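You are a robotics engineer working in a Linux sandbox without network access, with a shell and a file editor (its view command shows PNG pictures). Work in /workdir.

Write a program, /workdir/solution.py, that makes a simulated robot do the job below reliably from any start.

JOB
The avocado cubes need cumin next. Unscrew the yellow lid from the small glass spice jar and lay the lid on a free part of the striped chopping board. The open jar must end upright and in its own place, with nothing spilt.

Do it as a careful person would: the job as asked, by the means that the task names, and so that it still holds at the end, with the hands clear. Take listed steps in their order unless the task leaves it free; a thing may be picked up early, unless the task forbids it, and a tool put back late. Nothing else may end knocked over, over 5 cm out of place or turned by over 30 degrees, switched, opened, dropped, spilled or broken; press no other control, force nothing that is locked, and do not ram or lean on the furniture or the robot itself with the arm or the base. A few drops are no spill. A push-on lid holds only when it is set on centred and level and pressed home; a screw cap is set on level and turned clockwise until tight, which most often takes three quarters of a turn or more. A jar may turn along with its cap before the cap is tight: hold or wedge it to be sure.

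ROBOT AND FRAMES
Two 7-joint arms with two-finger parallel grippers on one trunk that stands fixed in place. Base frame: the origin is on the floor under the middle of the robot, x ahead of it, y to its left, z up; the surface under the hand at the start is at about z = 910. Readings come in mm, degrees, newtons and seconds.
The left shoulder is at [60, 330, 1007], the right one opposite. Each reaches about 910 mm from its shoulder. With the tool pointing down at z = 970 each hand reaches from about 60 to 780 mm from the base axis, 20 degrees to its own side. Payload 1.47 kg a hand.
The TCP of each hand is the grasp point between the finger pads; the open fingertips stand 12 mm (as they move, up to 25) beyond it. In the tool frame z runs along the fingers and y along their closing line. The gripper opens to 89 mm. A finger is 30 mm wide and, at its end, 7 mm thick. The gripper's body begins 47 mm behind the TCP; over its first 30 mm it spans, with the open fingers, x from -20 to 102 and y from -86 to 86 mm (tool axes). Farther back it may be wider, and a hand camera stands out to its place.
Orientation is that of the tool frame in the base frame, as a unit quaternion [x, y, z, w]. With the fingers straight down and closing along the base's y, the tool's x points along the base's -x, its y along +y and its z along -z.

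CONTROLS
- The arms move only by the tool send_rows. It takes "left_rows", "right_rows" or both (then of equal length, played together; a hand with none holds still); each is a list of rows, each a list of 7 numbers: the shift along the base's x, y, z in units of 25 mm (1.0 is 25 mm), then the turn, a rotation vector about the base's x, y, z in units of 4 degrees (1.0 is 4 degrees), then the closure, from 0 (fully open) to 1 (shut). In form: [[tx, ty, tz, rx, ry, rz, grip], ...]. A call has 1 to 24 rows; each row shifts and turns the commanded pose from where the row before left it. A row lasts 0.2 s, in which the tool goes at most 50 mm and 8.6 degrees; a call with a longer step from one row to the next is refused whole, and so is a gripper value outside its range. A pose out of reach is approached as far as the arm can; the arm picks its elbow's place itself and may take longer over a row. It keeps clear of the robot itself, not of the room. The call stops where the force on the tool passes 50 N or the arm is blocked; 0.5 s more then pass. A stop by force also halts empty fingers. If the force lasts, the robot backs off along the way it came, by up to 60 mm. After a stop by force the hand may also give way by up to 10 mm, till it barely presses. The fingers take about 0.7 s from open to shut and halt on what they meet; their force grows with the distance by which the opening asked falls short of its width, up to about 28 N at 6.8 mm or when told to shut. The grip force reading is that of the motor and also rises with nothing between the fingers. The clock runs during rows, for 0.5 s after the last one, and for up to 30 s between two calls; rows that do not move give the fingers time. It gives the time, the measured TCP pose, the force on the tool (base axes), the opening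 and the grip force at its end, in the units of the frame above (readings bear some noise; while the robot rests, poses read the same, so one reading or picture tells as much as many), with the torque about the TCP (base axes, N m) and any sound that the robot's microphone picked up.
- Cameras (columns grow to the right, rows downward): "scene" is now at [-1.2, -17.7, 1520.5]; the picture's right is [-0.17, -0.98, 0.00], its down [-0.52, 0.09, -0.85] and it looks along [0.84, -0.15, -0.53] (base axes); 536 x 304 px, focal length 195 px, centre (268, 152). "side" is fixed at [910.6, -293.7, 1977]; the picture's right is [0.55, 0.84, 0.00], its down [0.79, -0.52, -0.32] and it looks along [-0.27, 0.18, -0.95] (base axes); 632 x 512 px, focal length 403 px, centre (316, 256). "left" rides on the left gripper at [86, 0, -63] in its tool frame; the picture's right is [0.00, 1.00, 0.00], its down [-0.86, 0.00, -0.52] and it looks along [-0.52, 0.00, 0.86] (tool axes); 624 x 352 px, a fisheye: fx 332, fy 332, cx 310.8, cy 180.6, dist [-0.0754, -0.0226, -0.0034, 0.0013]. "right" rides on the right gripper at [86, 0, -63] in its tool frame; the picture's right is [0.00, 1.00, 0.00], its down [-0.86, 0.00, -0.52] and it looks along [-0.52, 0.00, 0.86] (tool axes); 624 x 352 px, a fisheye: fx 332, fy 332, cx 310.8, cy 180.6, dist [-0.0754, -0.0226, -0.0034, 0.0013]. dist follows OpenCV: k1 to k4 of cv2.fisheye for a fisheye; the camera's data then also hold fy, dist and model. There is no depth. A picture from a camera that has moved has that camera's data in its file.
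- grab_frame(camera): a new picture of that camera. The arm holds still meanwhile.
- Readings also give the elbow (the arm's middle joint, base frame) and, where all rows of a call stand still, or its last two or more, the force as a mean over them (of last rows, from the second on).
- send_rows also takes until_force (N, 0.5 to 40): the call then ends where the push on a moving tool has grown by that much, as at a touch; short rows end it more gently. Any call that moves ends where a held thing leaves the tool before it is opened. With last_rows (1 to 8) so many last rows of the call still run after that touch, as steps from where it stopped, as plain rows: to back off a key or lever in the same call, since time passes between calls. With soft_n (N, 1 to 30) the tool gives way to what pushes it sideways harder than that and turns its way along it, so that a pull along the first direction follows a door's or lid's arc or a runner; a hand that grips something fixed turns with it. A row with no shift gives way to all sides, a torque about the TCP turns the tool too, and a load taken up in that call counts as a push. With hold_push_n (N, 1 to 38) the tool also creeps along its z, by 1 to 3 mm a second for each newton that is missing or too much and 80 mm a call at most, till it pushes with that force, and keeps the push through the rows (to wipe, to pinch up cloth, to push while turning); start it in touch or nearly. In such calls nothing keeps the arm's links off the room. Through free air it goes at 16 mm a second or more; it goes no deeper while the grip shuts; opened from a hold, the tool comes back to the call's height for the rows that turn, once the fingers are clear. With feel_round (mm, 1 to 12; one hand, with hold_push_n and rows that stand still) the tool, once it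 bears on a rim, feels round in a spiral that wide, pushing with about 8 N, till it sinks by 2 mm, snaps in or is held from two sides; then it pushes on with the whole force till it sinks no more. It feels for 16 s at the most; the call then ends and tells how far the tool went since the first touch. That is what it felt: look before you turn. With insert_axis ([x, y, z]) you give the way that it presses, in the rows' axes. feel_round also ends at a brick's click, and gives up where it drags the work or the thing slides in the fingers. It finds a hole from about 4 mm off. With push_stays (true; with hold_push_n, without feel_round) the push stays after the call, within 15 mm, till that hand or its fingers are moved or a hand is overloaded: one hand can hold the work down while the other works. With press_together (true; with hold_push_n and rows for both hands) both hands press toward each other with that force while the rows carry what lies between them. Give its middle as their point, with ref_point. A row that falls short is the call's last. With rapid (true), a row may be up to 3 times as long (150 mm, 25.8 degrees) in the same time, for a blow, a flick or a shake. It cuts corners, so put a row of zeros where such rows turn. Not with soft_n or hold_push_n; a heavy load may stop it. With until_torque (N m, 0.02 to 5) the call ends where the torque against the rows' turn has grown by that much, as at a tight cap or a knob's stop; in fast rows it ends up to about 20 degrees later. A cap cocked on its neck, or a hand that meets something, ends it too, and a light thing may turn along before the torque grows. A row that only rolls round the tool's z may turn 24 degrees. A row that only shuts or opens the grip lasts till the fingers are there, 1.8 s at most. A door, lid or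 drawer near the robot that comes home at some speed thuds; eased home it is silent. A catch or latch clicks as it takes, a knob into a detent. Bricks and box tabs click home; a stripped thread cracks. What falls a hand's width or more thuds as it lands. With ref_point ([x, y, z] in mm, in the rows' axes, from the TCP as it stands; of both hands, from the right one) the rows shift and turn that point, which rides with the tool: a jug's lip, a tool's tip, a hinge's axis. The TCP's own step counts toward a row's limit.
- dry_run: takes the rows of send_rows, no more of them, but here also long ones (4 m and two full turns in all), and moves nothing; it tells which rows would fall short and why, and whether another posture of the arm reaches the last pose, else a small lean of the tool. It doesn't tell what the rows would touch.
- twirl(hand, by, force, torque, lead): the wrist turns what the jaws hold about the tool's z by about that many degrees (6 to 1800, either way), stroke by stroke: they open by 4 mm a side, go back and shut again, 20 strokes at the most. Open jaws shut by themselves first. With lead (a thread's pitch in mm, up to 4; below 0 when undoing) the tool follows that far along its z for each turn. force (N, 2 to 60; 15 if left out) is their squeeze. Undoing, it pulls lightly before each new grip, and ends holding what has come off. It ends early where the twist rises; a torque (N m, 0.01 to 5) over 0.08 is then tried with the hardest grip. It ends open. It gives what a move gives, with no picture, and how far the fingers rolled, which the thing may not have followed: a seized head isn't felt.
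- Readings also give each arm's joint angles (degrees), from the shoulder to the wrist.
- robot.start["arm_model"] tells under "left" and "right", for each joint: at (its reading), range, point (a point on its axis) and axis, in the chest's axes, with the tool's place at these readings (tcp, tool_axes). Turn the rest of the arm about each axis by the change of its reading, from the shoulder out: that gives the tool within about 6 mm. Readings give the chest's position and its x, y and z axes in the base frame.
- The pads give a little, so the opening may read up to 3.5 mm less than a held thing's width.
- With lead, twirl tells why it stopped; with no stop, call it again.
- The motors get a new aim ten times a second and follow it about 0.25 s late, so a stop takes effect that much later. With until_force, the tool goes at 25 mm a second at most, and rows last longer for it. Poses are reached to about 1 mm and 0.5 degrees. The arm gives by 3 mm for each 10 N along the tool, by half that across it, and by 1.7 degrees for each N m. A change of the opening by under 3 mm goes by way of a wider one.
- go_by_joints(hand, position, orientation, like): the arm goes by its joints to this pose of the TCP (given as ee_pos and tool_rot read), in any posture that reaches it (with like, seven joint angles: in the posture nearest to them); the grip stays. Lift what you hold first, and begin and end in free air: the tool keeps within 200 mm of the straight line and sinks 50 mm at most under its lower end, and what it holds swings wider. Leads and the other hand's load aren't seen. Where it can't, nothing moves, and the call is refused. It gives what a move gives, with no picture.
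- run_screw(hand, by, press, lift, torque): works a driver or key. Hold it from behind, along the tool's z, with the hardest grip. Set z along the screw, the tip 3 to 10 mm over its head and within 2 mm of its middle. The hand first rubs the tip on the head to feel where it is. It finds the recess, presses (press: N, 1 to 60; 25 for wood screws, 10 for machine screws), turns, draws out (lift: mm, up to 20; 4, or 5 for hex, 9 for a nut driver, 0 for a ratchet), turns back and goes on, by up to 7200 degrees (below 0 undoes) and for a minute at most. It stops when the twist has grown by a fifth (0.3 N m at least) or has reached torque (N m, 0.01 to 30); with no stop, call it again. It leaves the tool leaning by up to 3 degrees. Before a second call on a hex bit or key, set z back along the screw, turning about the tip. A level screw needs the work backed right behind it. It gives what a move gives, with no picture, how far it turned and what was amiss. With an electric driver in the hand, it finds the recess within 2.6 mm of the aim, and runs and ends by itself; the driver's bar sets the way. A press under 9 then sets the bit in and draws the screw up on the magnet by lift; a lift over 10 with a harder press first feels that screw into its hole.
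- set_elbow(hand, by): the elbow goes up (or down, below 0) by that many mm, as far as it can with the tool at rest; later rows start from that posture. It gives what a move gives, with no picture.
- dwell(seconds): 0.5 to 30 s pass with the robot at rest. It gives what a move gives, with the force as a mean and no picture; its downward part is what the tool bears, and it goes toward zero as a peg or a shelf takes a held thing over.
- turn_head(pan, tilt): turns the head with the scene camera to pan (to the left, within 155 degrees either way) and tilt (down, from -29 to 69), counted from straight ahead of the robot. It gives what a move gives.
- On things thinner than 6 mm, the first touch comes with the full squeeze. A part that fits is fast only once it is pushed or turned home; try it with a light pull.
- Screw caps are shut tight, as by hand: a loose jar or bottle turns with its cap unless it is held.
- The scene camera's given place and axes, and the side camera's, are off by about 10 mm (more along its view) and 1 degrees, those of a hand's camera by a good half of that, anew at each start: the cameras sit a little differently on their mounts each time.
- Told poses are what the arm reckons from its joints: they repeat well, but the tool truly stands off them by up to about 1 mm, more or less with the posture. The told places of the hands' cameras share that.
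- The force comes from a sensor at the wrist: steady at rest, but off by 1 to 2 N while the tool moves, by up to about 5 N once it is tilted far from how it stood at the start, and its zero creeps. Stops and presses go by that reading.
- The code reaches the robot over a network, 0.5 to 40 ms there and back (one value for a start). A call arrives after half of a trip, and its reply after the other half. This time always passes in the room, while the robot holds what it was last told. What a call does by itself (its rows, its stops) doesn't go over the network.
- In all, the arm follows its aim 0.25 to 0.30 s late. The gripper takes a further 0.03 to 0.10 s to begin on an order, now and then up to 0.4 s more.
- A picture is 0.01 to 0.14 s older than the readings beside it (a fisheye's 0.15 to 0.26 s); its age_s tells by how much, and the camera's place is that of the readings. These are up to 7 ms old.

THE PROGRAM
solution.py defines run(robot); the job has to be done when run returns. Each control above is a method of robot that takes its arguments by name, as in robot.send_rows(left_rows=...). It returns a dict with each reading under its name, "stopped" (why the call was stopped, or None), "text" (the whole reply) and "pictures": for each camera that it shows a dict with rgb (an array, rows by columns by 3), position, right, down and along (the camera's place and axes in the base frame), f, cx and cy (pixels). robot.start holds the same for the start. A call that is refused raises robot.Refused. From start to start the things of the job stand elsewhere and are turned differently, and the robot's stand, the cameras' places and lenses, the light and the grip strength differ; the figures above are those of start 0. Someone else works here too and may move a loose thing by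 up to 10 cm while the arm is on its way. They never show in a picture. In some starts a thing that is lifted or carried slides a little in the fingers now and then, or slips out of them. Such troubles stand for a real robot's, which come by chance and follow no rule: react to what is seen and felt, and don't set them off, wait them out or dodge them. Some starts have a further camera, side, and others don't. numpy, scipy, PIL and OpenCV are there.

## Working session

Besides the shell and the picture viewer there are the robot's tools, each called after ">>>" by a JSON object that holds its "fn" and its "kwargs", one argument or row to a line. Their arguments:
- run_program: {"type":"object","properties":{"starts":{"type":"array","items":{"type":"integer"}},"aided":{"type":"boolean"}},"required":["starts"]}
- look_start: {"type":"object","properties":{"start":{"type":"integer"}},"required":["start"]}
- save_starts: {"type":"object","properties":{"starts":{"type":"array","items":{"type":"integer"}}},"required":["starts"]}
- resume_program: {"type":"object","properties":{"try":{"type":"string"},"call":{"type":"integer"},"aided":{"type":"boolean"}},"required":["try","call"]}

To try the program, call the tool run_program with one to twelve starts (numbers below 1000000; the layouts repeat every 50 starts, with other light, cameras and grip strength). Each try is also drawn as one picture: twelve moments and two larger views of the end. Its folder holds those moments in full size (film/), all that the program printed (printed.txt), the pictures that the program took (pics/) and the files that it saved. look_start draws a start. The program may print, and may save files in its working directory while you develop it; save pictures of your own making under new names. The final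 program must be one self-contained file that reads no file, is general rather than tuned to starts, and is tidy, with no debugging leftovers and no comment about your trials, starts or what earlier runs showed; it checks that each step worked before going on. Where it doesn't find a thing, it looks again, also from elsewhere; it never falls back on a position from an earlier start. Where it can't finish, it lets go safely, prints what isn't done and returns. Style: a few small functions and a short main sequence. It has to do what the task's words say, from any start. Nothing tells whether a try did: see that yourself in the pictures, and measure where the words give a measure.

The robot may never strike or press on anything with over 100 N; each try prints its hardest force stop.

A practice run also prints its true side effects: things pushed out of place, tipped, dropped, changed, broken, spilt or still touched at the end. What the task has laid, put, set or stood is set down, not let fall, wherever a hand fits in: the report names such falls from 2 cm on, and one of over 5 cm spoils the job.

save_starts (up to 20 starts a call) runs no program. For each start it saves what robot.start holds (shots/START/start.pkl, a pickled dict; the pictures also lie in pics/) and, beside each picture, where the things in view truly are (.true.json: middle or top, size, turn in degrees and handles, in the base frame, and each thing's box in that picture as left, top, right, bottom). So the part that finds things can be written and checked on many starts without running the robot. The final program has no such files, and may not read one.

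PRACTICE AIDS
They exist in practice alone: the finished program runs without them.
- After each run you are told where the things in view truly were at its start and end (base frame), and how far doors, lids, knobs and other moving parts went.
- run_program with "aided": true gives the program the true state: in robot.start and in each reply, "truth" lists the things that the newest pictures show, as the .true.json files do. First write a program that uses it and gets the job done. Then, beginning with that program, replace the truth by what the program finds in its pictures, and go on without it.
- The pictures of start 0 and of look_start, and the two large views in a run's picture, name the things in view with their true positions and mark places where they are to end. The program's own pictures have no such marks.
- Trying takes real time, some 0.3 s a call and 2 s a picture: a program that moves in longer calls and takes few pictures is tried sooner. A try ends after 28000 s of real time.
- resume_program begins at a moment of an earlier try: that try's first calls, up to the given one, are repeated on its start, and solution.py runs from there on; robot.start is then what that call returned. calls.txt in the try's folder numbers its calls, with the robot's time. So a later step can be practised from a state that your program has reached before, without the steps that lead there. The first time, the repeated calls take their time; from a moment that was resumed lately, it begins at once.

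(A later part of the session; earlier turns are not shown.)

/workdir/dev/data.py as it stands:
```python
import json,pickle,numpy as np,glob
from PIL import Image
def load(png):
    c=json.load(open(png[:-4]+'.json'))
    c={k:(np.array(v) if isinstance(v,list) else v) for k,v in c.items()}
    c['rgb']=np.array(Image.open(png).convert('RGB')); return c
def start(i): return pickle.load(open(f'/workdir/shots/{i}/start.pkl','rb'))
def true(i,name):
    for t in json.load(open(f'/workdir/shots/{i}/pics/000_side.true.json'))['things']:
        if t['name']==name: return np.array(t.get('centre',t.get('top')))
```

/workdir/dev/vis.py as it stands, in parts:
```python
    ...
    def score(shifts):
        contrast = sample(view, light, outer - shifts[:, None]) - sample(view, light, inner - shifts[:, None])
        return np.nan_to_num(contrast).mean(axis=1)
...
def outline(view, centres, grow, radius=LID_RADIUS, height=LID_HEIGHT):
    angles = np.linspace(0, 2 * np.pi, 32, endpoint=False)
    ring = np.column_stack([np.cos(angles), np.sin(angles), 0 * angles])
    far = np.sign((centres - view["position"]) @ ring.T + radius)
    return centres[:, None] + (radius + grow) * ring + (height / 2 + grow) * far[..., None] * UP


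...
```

View /workdir/v/a.png

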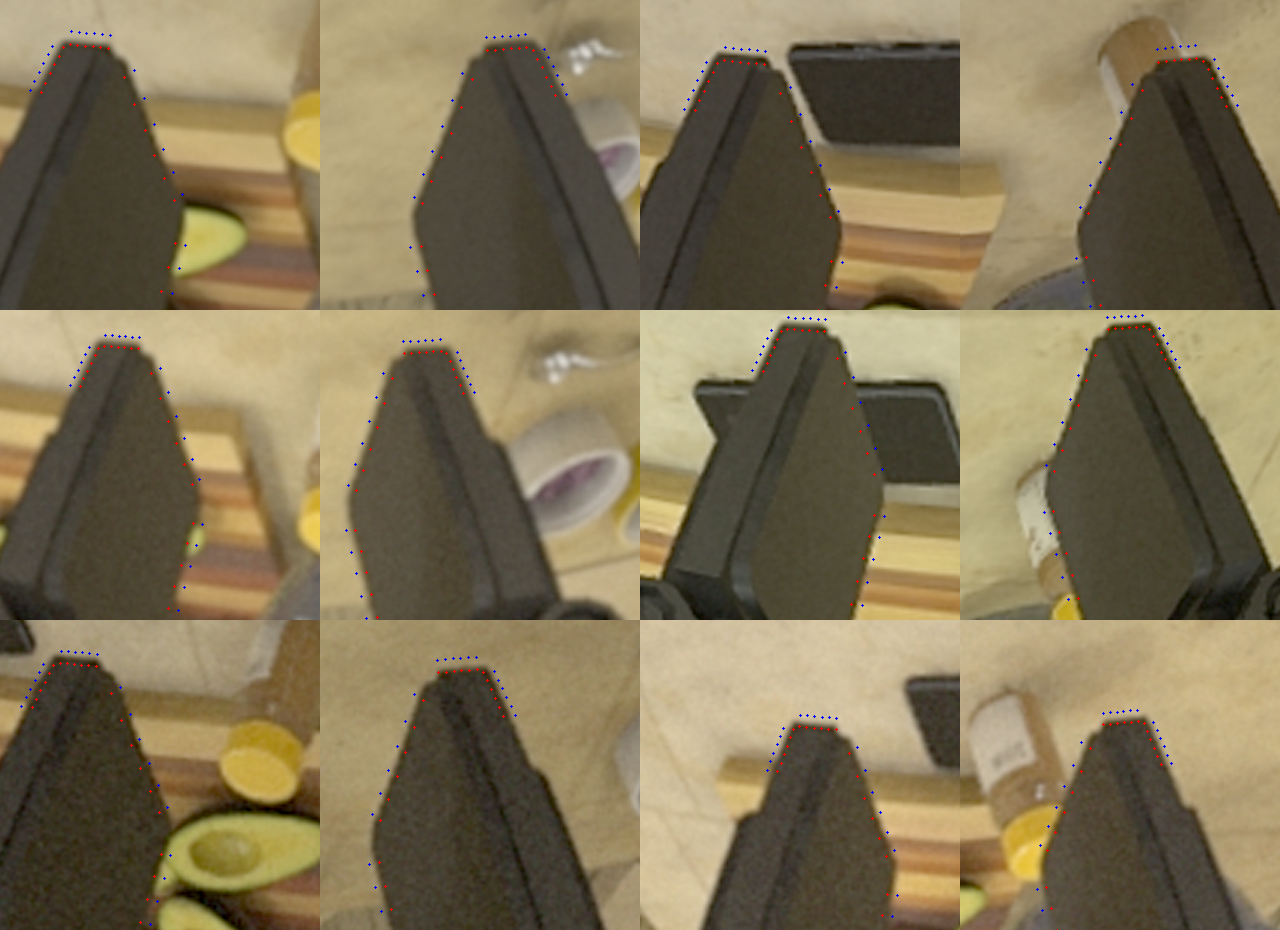

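```bash
cd /workdir; cat > dev/main.py <<'EOF'
"""Unscrew the spice jar's yellow lid and lay it on a free part of the chopping board.

One hand holds the jar from the side while the other undoes the lid from above. The right
hand, on the board's side, lays the lid down. Lengths are in mm and angles in degrees.
"""
import cv2
import numpy as np
from scipy.spatial.transform import Rotation

UP = np.array([0.0, 0.0, 1.0])
COUNTER_Z = 910.0
BOARD_Z = COUNTER_Z + 25.0
JAR_RADIUS, JAR_HEIGHT = 21.5, 100.0
LID_RADIUS, LID_HEIGHT = 19.5, 18.0
LID_ON_JAR_Z = COUNTER_Z + 94.0     # the middle of the shut lid
LOOSE_LID_Z = (COUNTER_Z + 9.0, BOARD_Z + 9.0)
THREAD_PITCH = 4.5
FULL_OPENING = 89.0
LID_DEPTH = 17.0                    # from the TCP to the middle of a held lid
HOLD_PITCH, HOLD_Z, HOLD_BACK = 15.0, COUNTER_Z + 43.0, 10.0
UPRIGHT_REACH = 625.0               # from the shoulder, for a hand straight above the lid
CARRY_Z = BOARD_Z + 46.0
LID_CONTRAST = 0.3


class NotDone(Exception):
    """A step failed and could not be made good."""


# ---------------------------------------------------------------- geometry

def grid(*axes):
    return np.stack(np.meshgrid(*axes, indexing="ij"), axis=-1).astype(float)


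def ramp(values, low, high):
    return np.clip((values - low) / (high - low), 0.0, 1.0)


def at_height(point, z):
    return np.array([point[0], point[1], z])


def apart(a, b):
    """Horizontal distance."""
    return np.linalg.norm((a - b)[..., :2], axis=-1)


def tool_axes(heading, pitch):
    """Tool axes as columns: fingers along the heading, pitched down, closing line level."""
    h, p = np.radians([heading, pitch])
    z = np.array([np.cos(h) * np.cos(p), np.sin(h) * np.cos(p), -np.sin(p)])
    y = np.array([np.sin(h), -np.cos(h), 0.0])
    return np.column_stack([np.cross(y, z), y, z])


def ahead(heading):
    return tool_axes(heading, 0.0)[:, 2]


# ---------------------------------------------------------------- pictures

def sample(view, image, points):
    """The image's values where a 2-D array of points shows; nan outside the picture."""
    x, y, z = ((points - view["position"]) @ view[axis] for axis in ("right", "down", "along"))
    if "dist" in view:
        radius = np.hypot(x, y) + 1e-9
        angle = np.arctan2(radius, z)
        scale = angle * np.polyval([*view["dist"][::-1], 1.0], angle ** 2) / radius
        scale = np.where(angle < 1.1, scale, 1e3)
    else:
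        scale = 1.0 / np.maximum(z, 1e-3)
    pixels = (view["cx"] + view["f"] * x * scale, view["cy"] + view.get("fy", view["f"]) * y * scale)
    u, v = (np.clip(p, -9, 9999).astype(np.float32) for p in pixels)
    return cv2.remap(image.astype(np.float32), u, v, cv2.INTER_LINEAR, borderValue=(np.nan,) * 3)


def best_point(score, points, span):
    """The best-scoring of the points, refined within the span, and its score."""
    steps = grid(*(np.linspace(-s, s, 9 if s else 1) for s in span)).reshape(-1, 3)
    for zoom in (1.0, 0.3, 0.1, 0.0):
        parts = np.array_split(points, len(points) // 20000 + 1)
        values = np.concatenate([score(part) for part in parts])
        best = points[np.argmax(values)]
        points = best + zoom * steps
    return best, float(values.max())


def log_colours(rgb):
    """Per pixel: the logarithms of red over green, of green over blue and of green."""
    red, green, blue = cv2.split(np.log(cv2.GaussianBlur(rgb.astype(np.float32), (0, 0), 0.8) + 8.0))
    return np.dstack([red - green, green - blue, green])


def counter_colour(view):
    """The worktop's colour in this camera, which stands for the light and the colour cast."""
    patch = grid(np.arange(320, 620, 10), np.arange(-350, 350, 10), [COUNTER_Z])[:, :, 0]
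    values = sample(view, log_colours(view["rgb"]), patch).reshape(-1, 3)
    values = values[~np.isnan(values[:, 0])]
    return np.median(values[values[:, 1] > 0.6 * np.percentile(values[:, 1], 80)], axis=0)


def camera_shift(view, tcp, axes):
    """How far a hand camera is off its told place (tool axes), from its open fingers' outline."""
    corners = np.array([[15, 51.4, 2], [15, 51.4, 12], [15, 44.4, 12], [-15, 44.4, 12], [-15, 44.4, -15]])
    outward = np.array([[0, 0.7, 0], [0.4, 0, 0.6], [0, -0.4, 0.6], [0, -0.7, 0]])
    edge = corners[:-1] + np.linspace(0.15, 0.85, 6)[:, None, None] * np.diff(corners, axis=0)
    inner, outer = (np.vstack([*side, *(side * [1, -1, 1])]) for side in (edge - outward, edge + outward))
    light = np.sqrt(cv2.GaussianBlur(view["rgb"][..., 0].astype(np.float32), (0, 0), 1.0))

    def contrast(shifts):
        finger, beside = (sample(view, light, tcp + (side - shifts[:, None]) @ axes.T)
                          for side in (inner, outer))
        return np.nan_to_num(beside - finger).mean(axis=1)

    return best_point(contrast, grid(*[np.arange(-18, 19)] * 3).reshape(-1, 3), (1.5, 1.5, 1.5))[0]


def lid_outline(view, centres, grow):
    """Points on the silhouettes of level lids at the centres, grown by so much."""
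    angles = np.linspace(0, 2 * np.pi, 32, endpoint=False)
    ring = np.column_stack([np.cos(angles), np.sin(angles), 0 * angles])
    upper = np.sign((centres - view["position"]) @ ring.T + LID_RADIUS)
    return centres[:, None] + (LID_RADIUS + grow) * ring + (LID_HEIGHT / 2 + grow) * upper[..., None] * UP


def fit_lid(view, near, span, heights):
    """The middle of the most lid-like yellow shape within span of a point, and its contrast."""
    red, yellow, _ = cv2.split(view["tint"])
    colour = ramp(yellow, 0.15, 0.8) * ramp(red, 0.02, 0.09) * ramp(red, 0.4, 0.28)

    def contrast(centres, band):
        inner, outer = (sample(view, colour, lid_outline(view, centres, grow)) for grow in (-band, band))
        return np.nan_to_num(inner - outer).mean(axis=1)

    offsets = np.arange(-span, span + 1, 4)
    places = grid(near[0] + offsets, near[1] + offsets, heights).reshape(-1, 3)
    rough, _ = best_point(lambda centres: contrast(centres, 4.0), places, (4, 4, 0))
    band = max(1.0, 2.4 * np.linalg.norm(rough - view["position"]) / view["f"])
    return best_point(lambda centres: contrast(centres, band), rough[None], (3, 3, 0))


def see_lid(view, near, span, heights):
    lid, contrast = fit_lid(view, near, span, heights)
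    return lid if contrast > LID_CONTRAST else None


def bare_board(view, points):
    """Which points of a 2 mm grid show the board's wood: redder than worktop and avocado."""
    tint = np.nan_to_num(sample(view, view["tint"], points))
    red, yellow, _ = cv2.split(cv2.GaussianBlur(tint, (0, 0), 1.2))
    return (red > 0.07) & (yellow < 0.8)


def free_spot(view, shoulder):
    """The roomiest bare place on the board within the arm's reach, or None."""
    points = grid(np.arange(300, 950, 2), np.arange(-800, 300, 2), [BOARD_Z])[:, :, 0]
    wood = bare_board(view, points).astype(np.uint8)
    room = 2.0 * cv2.distanceTransform(np.pad(wood, 1), cv2.DIST_L2, 5)[1:-1, 1:-1]
    reach = apart(points, shoulder)
    usable = (room > 32.0) & (reach < 790.0)
    if not usable.any():
        return None
    worth = np.where(usable, np.minimum(room, 46.0) - 0.2 * reach, -np.inf)
    return points.reshape(-1, 3)[np.argmax(worth)]


def spot_is_free(view, spot):
    """Whether the lid and the fingers beside it would meet nothing but bare board."""
    footprint = spot + grid(np.arange(-22, 23, 2), np.arange(-38, 39, 2), [0])[:, :, 0]
    return bare_board(view, footprint).mean() > 0.93


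# ---------------------------------------------------------------- the robot

class Rig:
    """The robot with its latest readings and its cameras' corrections."""

    def __init__(self, robot):
        self.robot = robot
        self.readings = robot.start
        self.colour = {name: counter_colour(robot.start["pictures"][name])
                       for name in ("scene", "left", "right")}
        self.left, self.right = Arm(self, "left", 1), Arm(self, "right", -1)

    def call(self, control, **arguments):
        self.readings = getattr(self.robot, control)(**arguments)

    def look(self, camera):
        view = dict(self.robot.grab_frame(camera=camera)["pictures"][camera])
        view["tint"] = log_colours(view["rgb"]) - self.colour[camera]
        return view


class Arm:
    """One arm; its pose is the TCP's place with the fingers' heading and pitch."""

    def __init__(self, rig, name, side):
        self.rig, self.name, self.side = rig, name, side
        self.shoulder = np.array(rig.robot.start["arm_model"][name]["point"][0])
        self.closure = 0.0
        self.shift = camera_shift(rig.robot.start["pictures"][name], self.tcp, self.axes)

    def read(self, what):
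        return np.array(self.rig.readings[f"{self.name}_{what}"])

    @property
    def tcp(self):
        return self.read("ee_pos")

    @property
    def axes(self):
        return Rotation.from_quat(self.read("tool_rot")).as_matrix()

    @property
    def pose(self):
        x, y, z = self.axes.T
        heading = np.degrees(np.arctan2(y[0], -y[1]))
        if self.side * heading > 150.0:
            heading -= self.side * 360.0
        return np.array([*self.tcp, heading, np.degrees(np.arctan2(-z[2], x[2]))])

    def bearing(self, point):
        """The heading from the shoulder to a point."""
        return np.degrees(np.arctan2(point[1] - self.shoulder[1], point[0] - self.shoulder[0]))

    def holds(self, radius):
        return self.closure == 1.0 and abs(self.read("gripper_width") - 2 * radius + 1.0) < 4.5

    def look(self):
        view = self.rig.look(self.name)
        view["position"] = view["position"] + self.axes @ self.shift
        return view

    def send(self, steps, until_force=None):
        """Play steps of shift and turn; tells whether all of them ran."""
        rows = [[*(step[:3] / 25.0), *(step[3:] / 4.0), self.closure] for step in np.array(steps, float)]
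        guard = {"until_force": until_force} if until_force else {}
        for first in range(0, len(rows), 24):
            self.rig.call("send_rows", **{f"{self.name}_rows": rows[first:first + 24]}, **guard)
            if self.rig.readings["stopped"]:
                return False
        return True

    def path_to(self, point, heading=None, pitch=None, step=35.0):
        start = self.pose
        goal = np.array([*point, start[3] if heading is None else heading,
                         start[4] if pitch is None else pitch])
        count = max(np.linalg.norm((goal - start)[:3]) / step, np.linalg.norm((goal - start)[3:]) / 7.0)
        return np.linspace(start, goal, int(count) + 2)[1:]

    def follow(self, path, until_force=None):
        """Go through the poses; tells whether the last one was reached."""
        point, axes, steps = self.tcp, self.axes, []
        for pose in path:
            turn = Rotation.from_matrix(tool_axes(*pose[3:]) @ axes.T).as_rotvec(degrees=True)
            turn *= 8.5 / max(np.linalg.norm(turn), 8.5)
            steps.append([*(pose[:3] - point), *turn])
            point, axes = pose[:3], Rotation.from_rotvec(turn, degrees=True).as_matrix() @ axes
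        return self.send(steps, until_force) and np.linalg.norm(self.tcp - point) < 6.0

    def move(self, point, heading=None, pitch=None, step=35.0, until_force=None):
        return self.follow(self.path_to(point, heading, pitch, step), until_force)

    def rise(self, by, rows=1, turn=0.0, until_force=None):
        """Shift along and turn about the vertical from the commanded pose."""
        return self.send([np.array([0, 0, by, 0, 0, turn]) / rows] * rows, until_force)

    def open_to(self, opening):
        self.closure = 1.0 - opening / FULL_OPENING
        self.send([np.zeros(6)])

    def upward_force(self):
        self.rig.call("dwell", seconds=0.5)
        return self.read("mean force")[2]

    def withdraw(self, x=480.0, y=280.0):
        """Go straight up, then to a lookout on the arm's own side."""
        if self.tcp[2] < COUNTER_Z + 130.0:
            self.move(at_height(self.tcp, COUNTER_Z + 135.0), step=20.0)
        self.move((x, self.side * y, COUNTER_Z + 240.0), 0.0, 50.0)


# ---------------------------------------------------------------- finding things

def lookouts(arm):
    """Pictures of the worktop from one place after another."""
    for x, y in ((520.0, 280.0), (380.0, 280.0), (520.0, 120.0), (540.0, 430.0)):
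        arm.withdraw(x, y)
        yield arm.look()


def find_spot(arm):
    for view in lookouts(arm):
        spot = free_spot(view, arm.shoulder)
        if spot is not None:
            return spot
    raise NotDone("no free part of the board was found within reach")


def find_lid(rig, heights):
    """Search the whole worktop for the lid, with the hands' cameras and the head's."""
    middle = np.array([560.0, -40.0])
    for views in zip(lookouts(rig.right), lookouts(rig.left)):
        rig.call("turn_head", pan=0.0, tilt=42.0)
        fits = [fit_lid(view, middle, 440, heights) for view in (*views, rig.look("scene"))]
        lid, contrast = max(fits, key=lambda fit: fit[1])
        if contrast > LID_CONTRAST:
            return lid
    raise NotDone("the lid was not found")


# ---------------------------------------------------------------- the jar

def grip_jar(holder, lid):
    """Close in on the jar from the side, looking at every stage; returns its lid's place or None."""
    slant = np.clip(95.0 - 0.1 * apart(lid, holder.shoulder), 30.0, 60.0)
    heading = holder.bearing(lid) - holder.side * slant
    holder.open_to(76.0)
    for back, above, step in ((110.0, 110.0, 35.0), (65.0, 25.0, 20.0), (HOLD_BACK, 0.0, 12.0)):
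        if not holder.move(at_height(lid - back * ahead(heading), HOLD_Z + above), heading, HOLD_PITCH, step):
            return None
        seen = see_lid(holder.look(), lid, 60, [LID_ON_JAR_Z])
        if seen is None or apart(seen, lid) > 0.3 * back + 3.0:
            return None
        lid = seen
    holder.move(at_height(lid - HOLD_BACK * ahead(heading), HOLD_Z), heading, HOLD_PITCH)
    holder.open_to(0.0)
    return lid if holder.holds(JAR_RADIUS) else None


def hold_jar(rig):
    """Find and grip the jar; returns the hand that holds, the hand that is to turn, and the lid's place."""
    for _ in range(5):
        lid = find_lid(rig, [LID_ON_JAR_Z])
        right_turns = apart(lid, rig.right.shoulder) <= max(UPRIGHT_REACH, apart(lid, rig.left.shoulder))
        holder, turner = (rig.left, rig.right) if right_turns else (rig.right, rig.left)
        lid = grip_jar(holder, lid)
        if lid is not None:
            return holder, turner, lid
        holder.open_to(FULL_OPENING)
        holder.withdraw()
    raise NotDone("the jar could not be gripped")


def draw_within_reach(holder, turner, lid):
    """Slide a jar that stands too far for the turning hand nearer; returns the lid's new place."""
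    excess = apart(lid, turner.shoulder) - UPRIGHT_REACH
    start = holder.tcp
    if excess > 3.0:
        holder.move(start - excess * ahead(turner.bearing(lid)), step=5.0, until_force=8.0)
    if not holder.holds(JAR_RADIUS):
        raise NotDone("the jar slipped from the hand")
    return at_height(lid + holder.tcp - start, lid[2])


def lift_if_free(turner, unloaded):
    """Pull lightly on the gripped lid, and lift it clear of the jar if it gives."""
    for by, rows, guard in ((3.0, 3, None), (24.0, 8, 4.0)):
        lifted = turner.rise(by, rows, until_force=guard)
        if not lifted or unloaded - turner.upward_force() > 1.0:
            turner.rise(-3.0)
            return False
    return turner.holds(LID_RADIUS)


def unscrew(holder, turner, lid):
    """Turn the lid anticlockwise in strokes that keep clear of the other hand, till it lifts off."""
    middle, bearing = holder.pose[3], turner.bearing(lid)
    first, last = np.clip([middle - 40.0, middle + 40.0], bearing - 160.0, bearing + 160.0)
    climb = THREAD_PITCH * (last - first) / 360.0
    turner.open_to(58.0)
    if not turner.move(lid + (LID_DEPTH + 36.0) * UP, middle, 90.0):
        raise NotDone("the hand could not get above the lid")
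    lid = see_lid(turner.look(), lid, 24, [LID_ON_JAR_Z])
    if lid is None:
        raise NotDone("the lid was not seen on the held jar")
    turner.move(lid + (LID_DEPTH + 36.0) * UP, first, 90.0)
    for stroke in range(14):
        turner.move(lid + (LID_DEPTH + min(stroke * climb, 3.0)) * UP, first, 90.0, step=8.0)
        unloaded = turner.upward_force()
        turner.open_to(0.0)
        if not (turner.holds(LID_RADIUS) and holder.holds(JAR_RADIUS)):
            raise NotDone("the grip on the jar or on its lid was lost")
        turner.rise(climb, rows=12, turn=last - first)
        if lift_if_free(turner, unloaded):
            return
        turner.open_to(52.0)
    raise NotDone("the lid did not come off")


def release_jar(holder, grip_point):
    """Let go of the jar where it was gripped."""
    if apart(holder.tcp, grip_point) > 3.0:
        holder.move(grip_point, step=5.0, until_force=8.0)
    in_place = holder.holds(JAR_RADIUS) and apart(holder.tcp, grip_point) < 6.0
    holder.open_to(76.0)
    holder.move(holder.tcp - 70.0 * ahead(holder.pose[3]) + 40.0 * UP, step=12.0)
    holder.look()
    holder.withdraw()
    return in_place


# ---------------------------------------------------------------- the loose lid

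def reaching_pitch(arm, point):
    """The steepest pitch at which the hand comfortably reaches a low point."""
    return 90.0 - np.clip((apart(point, arm.shoulder) - 662.0) / 4.8, 0.0, 30.0)


def carry(arm, goal, jar, heading=None, pitch=None):
    """Carry the lid low over the worktop, and higher where it passes the jar."""
    path = arm.path_to(goal, heading, pitch, step=20.0)
    path[:, 2] = CARRY_Z + 68.0 * ramp(apart(path[:, :2], jar[:2]), 135.0, 75.0)
    if abs(path[0, 2] - arm.tcp[2]) > 15.0:
        arm.move(at_height(arm.tcp, path[0, 2]), step=15.0)
    return arm.holds(LID_RADIUS) and arm.follow(path) and arm.holds(LID_RADIUS)


def set_down(arm, surface_z):
    """Lower the lid till it touches the surface, then let go and rise."""
    rest_z = surface_z + LID_HEIGHT / 2 + LID_DEPTH
    for _ in range(3):
        arm.move(at_height(arm.tcp, rest_z - 10.0), step=3.0, until_force=4.0)
        if arm.tcp[2] < rest_z + 14.0:
            arm.open_to(54.0)
            arm.move(arm.tcp - 60.0 * arm.axes[:, 2], step=15.0)
            return True
    return False


def pick_up(arm, lid, pitch):
    """Take the loose lid from above; tells whether it is in the hand."""
    heading = arm.bearing(lid)
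    pitch = min(pitch, reaching_pitch(arm, lid))
    along = tool_axes(heading, pitch)[:, 2]
    arm.open_to(62.0)
    for back in (125.0, 45.0):
        arm.move(lid - (LID_DEPTH + back) * along, heading, pitch)
        seen = see_lid(arm.look(), lid, 60, LOOSE_LID_Z)
        if seen is None or apart(seen, lid) > 0.4 * back:
            return False
        lid = seen
    arm.move(lid - LID_DEPTH * along + 0.15 * (90.0 - pitch) * UP, heading, pitch, step=5.0, until_force=6.0)
    arm.open_to(0.0)
    return arm.holds(LID_RADIUS)


def before_spot(arm, spot):
    """Where the hand waits and sees the spot past the held lid: place, heading and pitch."""
    heading = arm.bearing(spot)
    return spot - 50.0 * ahead(heading), heading, reaching_pitch(arm, spot)


def lay_lid(rig, spot, jar):
    """Get the lid onto the board with the right hand, picking it up from wherever it lies."""
    arm = rig.right
    for _ in range(6):
        wait, heading, pitch = before_spot(arm, spot)
        if not arm.holds(LID_RADIUS) and not pick_up(arm, find_lid(rig, LOOSE_LID_Z), pitch):
            continue
        if not carry(arm, wait, jar, heading, pitch):
            continue
        if not spot_is_free(arm.look(), spot):
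            spot = find_spot(arm)
            continue
        above = spot - LID_DEPTH * tool_axes(heading, pitch)[:, 2]
        if carry(arm, above, jar, heading, pitch) and set_down(arm, BOARD_Z):
            laid = see_lid(arm.look(), spot, 40, LOOSE_LID_Z)
            if laid is not None and apart(laid, spot) < 15.0 and laid[2] > BOARD_Z:
                return
    raise NotDone("the lid does not lie on the board")


def let_go_safely(rig):
    """Set down whatever is held, the upper hand first, and take both hands away."""
    for arm in sorted((rig.left, rig.right), key=lambda arm: -arm.tcp[2]):
        if arm.closure == 1.0 and arm.read("gripper_width") > 5.0:
            arm.move(at_height(arm.tcp, COUNTER_Z + 20.0), step=4.0, until_force=4.0)
        arm.open_to(60.0)
        arm.withdraw()


def do_job(rig):
    spot = find_spot(rig.right)
    holder, turner, home = hold_jar(rig)
    grip_point = holder.tcp
    lid = draw_within_reach(holder, turner, home)
    holder.rise(-3.0)
    unscrew(holder, turner, lid)
    if turner is rig.right:
        wait, heading, pitch = before_spot(turner, spot)
        carry(turner, wait, lid, heading, pitch)
    else:
        carry(turner, lid - 165.0 * ahead(turner.bearing(lid)), lid)
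    holder.rise(3.0)
    jar_in_place = release_jar(holder, grip_point)
    if rig.left.holds(LID_RADIUS) and not set_down(rig.left, COUNTER_Z):
        raise NotDone("the lid could not be handed over")
    lay_lid(rig, spot, home)
    rig.right.withdraw()
    if not jar_in_place:
        raise NotDone("the jar is not surely upright in its place")


def run(robot):
    rig = Rig(robot)
    try:
        do_job(rig)
        print("Done: the jar stands open and its lid lies on the board.")
    except (NotDone, robot.Refused) as reason:
        print(f"Not done: {reason}.")
        let_go_safely(rig)
EOF
cat > dev/wrap.py <<'EOF'


# ---- development logging (not part of the final program)
import pickle as _pk, time as _time
np.set_printoptions(precision=1, suppress=True, linewidth=220)
_S = {"truth": None, "views": [], "rig": None}
def _thing(name):
    t = _S["truth"]
    t = (t["things"] if isinstance(t, dict) else t) or []
    return next((a for a in t if a["name"] == name), None)
_look0 = Rig.look
def _look(self, camera):
    r = self.robot.grab_frame(camera=camera); _S["truth"] = r.get("truth"); _S["rig"] = self
    view = dict(r["pictures"][camera]); view["tint"] = log_colours(view["rgb"]) - self.colour[camera]
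    view["name"] = camera; view["lid"] = _thing("lid"); view["jar"] = _thing("jar of cumin"); view["t"] = self.readings["t"]
    view["colour"] = self.colour[camera]
    if camera != "scene":
        arm = getattr(self, camera); view["tcp"], view["axes"], view["shift"] = arm.tcp, arm.axes, arm.shift
    _S["views"].append(view)
    return view
Rig.look = _look
_fit0 = fit_lid
def fit_lid(view, near, span, heights):
    p, c = _fit0(view, near, span, heights); t = view.get("lid")
    view.setdefault("fits", []).append((np.array(near), span, list(heights), p, c))
    print("  fit", view.get("name"), span, p, "c=%.2f" % c, *(("err", p - t["centre"], "tilt", t["tilt"]) if t else ()))
    return p, c
_call0 = Rig.call
def _call(self, control, **kw):
    _call0(self, control, **kw); r = self.readings
    extra = [l[:150] for l in r["text"].split("\n") if not l.startswith(("left", "right", "chest", "head", "t:"))]
    extra = [l[:95] for l in extra]
    if extra: print("  !", r["t"], [k for k in kw if k.endswith("rows")], extra)
Rig.call = _call
def _trace(name):
    f = globals()[name]
    def g(*a, **k):
        out = f(*a, **k); rig = _S["rig"]
        arms = [x for x in a if isinstance(x, Arm)]
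        show = [getattr(o, "name", o) for o in out] if isinstance(out, tuple) else out
        print(name, "t=%.0f" % rig.readings["t"], "->", show, *[f"| {x.name} {x.pose} w{x.read('gripper_width')} F{x.read('contact_force')} q{x.read('joint angles').round().astype(int)}" for x in arms[:1]])
        return out
    globals()[name] = g
for _n in TRACED: _trace(_n)
_run0 = run
def run(robot):
    try: _run0(robot)
    finally:
        _pk.dump([{k: v for k, v in view.items() if k != "tint"} for view in _S["views"]], open("views.pkl", "wb"))
EOF
cat > dev/build.sh <<'EOF'
#!/bin/bash
cd /workdir
(cat dev/main.py; echo 'TRACED = [n for n in "find_spot grip_jar draw_within_reach lift_if_free unscrew carry release_jar set_down pick_up spot_is_free jar_stands slide_jar".split() if n in globals()]'; cat dev/wrap.py) > solution.py
python3 -c "import ast;ast.parse(open('solution.py').read())"
EOF
chmod +x dev/build.sh; dev/build.sh
cat > dev/t5.py <<'EOF'
from data import *; import main as M, time
np.set_printoptions(precision=1,suppress=True,linewidth=200)
for i in range(20):
    s=start(i); lid=true(i,'lid'); o=[]
    for n in ('scene','left','right'):
        c=s['pictures'][n]; c['tint']=M.log_colours(c['rgb'])-M.counter_colour(c)
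        t=time.time(); p,k=M.fit_lid(c,np.array([560.,-40]),440,[1004.]); o.append(f'{n} {(p-lid)[:2]} {k:.2f}')
    print(i,' | '.join(o),'%.2fs'%(time.time()-t))
EOF
cd dev; python3 t5.py
```

```text
0 scene [33.6  1.2] 0.98 | left [-0.  -2.8] 0.85 | right [  47.6 -209.8] 0.21 0.25s
1 scene [-20.4   1.6] 1.00 | left [-19.   -2.9] 0.93 | right [-11.   -7.5] 0.38 0.25s
2 scene [ 10.1 -10.6] 0.82 | left [-6.4 -3.6] 0.83 | right [ 1.6 -0.5] 0.58 0.25s
3 scene [-2.2 -1.9] 0.97 | left [1.8 2.1] 0.65 | right [-2.9 10.2] 0.98 0.23s
4 scene [4.7 6.5] 0.84 | left [-8.1 -1.9] 0.67 | right [6.5 4.6] 0.96 0.22s
5 scene [15.8 25.4] 0.63 | left [62.4 77.2] 0.20 | right [10.9  5.9] 0.91 0.22s
6 scene [-6.3  3.2] 0.75 | left [-7.1  5. ] 0.61 | right [-7.2 -4.9] 0.77 0.23s
7 scene [-19.1  -1. ] 0.99 | left [-8.1 -1.2] 0.94 | right [-1.4  2.1] 0.98 0.22s
8 scene [-1.7 26.5] 0.98 | left [ 4.8 -2.4] 0.93 | right [-4.  -3.8] 0.98 0.22s
9 scene [9.3 5.6] 0.98 | left [4.  9.2] 0.63 | right [ 5.4 -7.7] 0.97 0.23s
10 scene [-15.4  -4.6] 0.59 | left [0.5 1.5] 0.44 | right [-3.6 -2.9] 0.96 0.26s
11 scene [-9.8  2.1] 0.96 | left [-1.1 -0.1] 0.58 | right [ 4.8 -1. ] 0.97 0.27s
12 scene [6.7 2.2] 0.97 | left [ 3.9 -1.2] 0.89 | right [ 132.4 -369.3] 0.15 0.26s
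13 scene [-7.2 -0.2] 0.78 | left [-20.   12.6] 0.57 | right [0.2 2.1] 0.97 0.25s
14 scene [6.2 9.3] 0.98 | left [3.2 9.4] 0.98 | right [-2. -7.] 0.55 0.26s
15 scene [-5.8 -7.3] 0.96 | left [1.7 1.1] 0.57 | right [-7.8  5.3] 0.99 0.27s
16 scene [-34.9   1.2] 0.96 | left [-11.7  -3.8] 0.92 | right [-0.6 -1.3] 0.34 0.25s
17 scene [-5.6  2.4] 0.96 | left [-0.1  1.4] 0.71 | right [ 3.9 -4.2] 0.99 0.25s
18 scene [-10.1  11.2] 0.69 | left [2.8 0.7] 0.81 | right [3.4 1.8] 0.72 0.25s
19 scene [10.8  1.9] 0.97 | left [ 5.  -0.5] 0.96 | right [-13.6 -11.9] 0.97 0.27s
```

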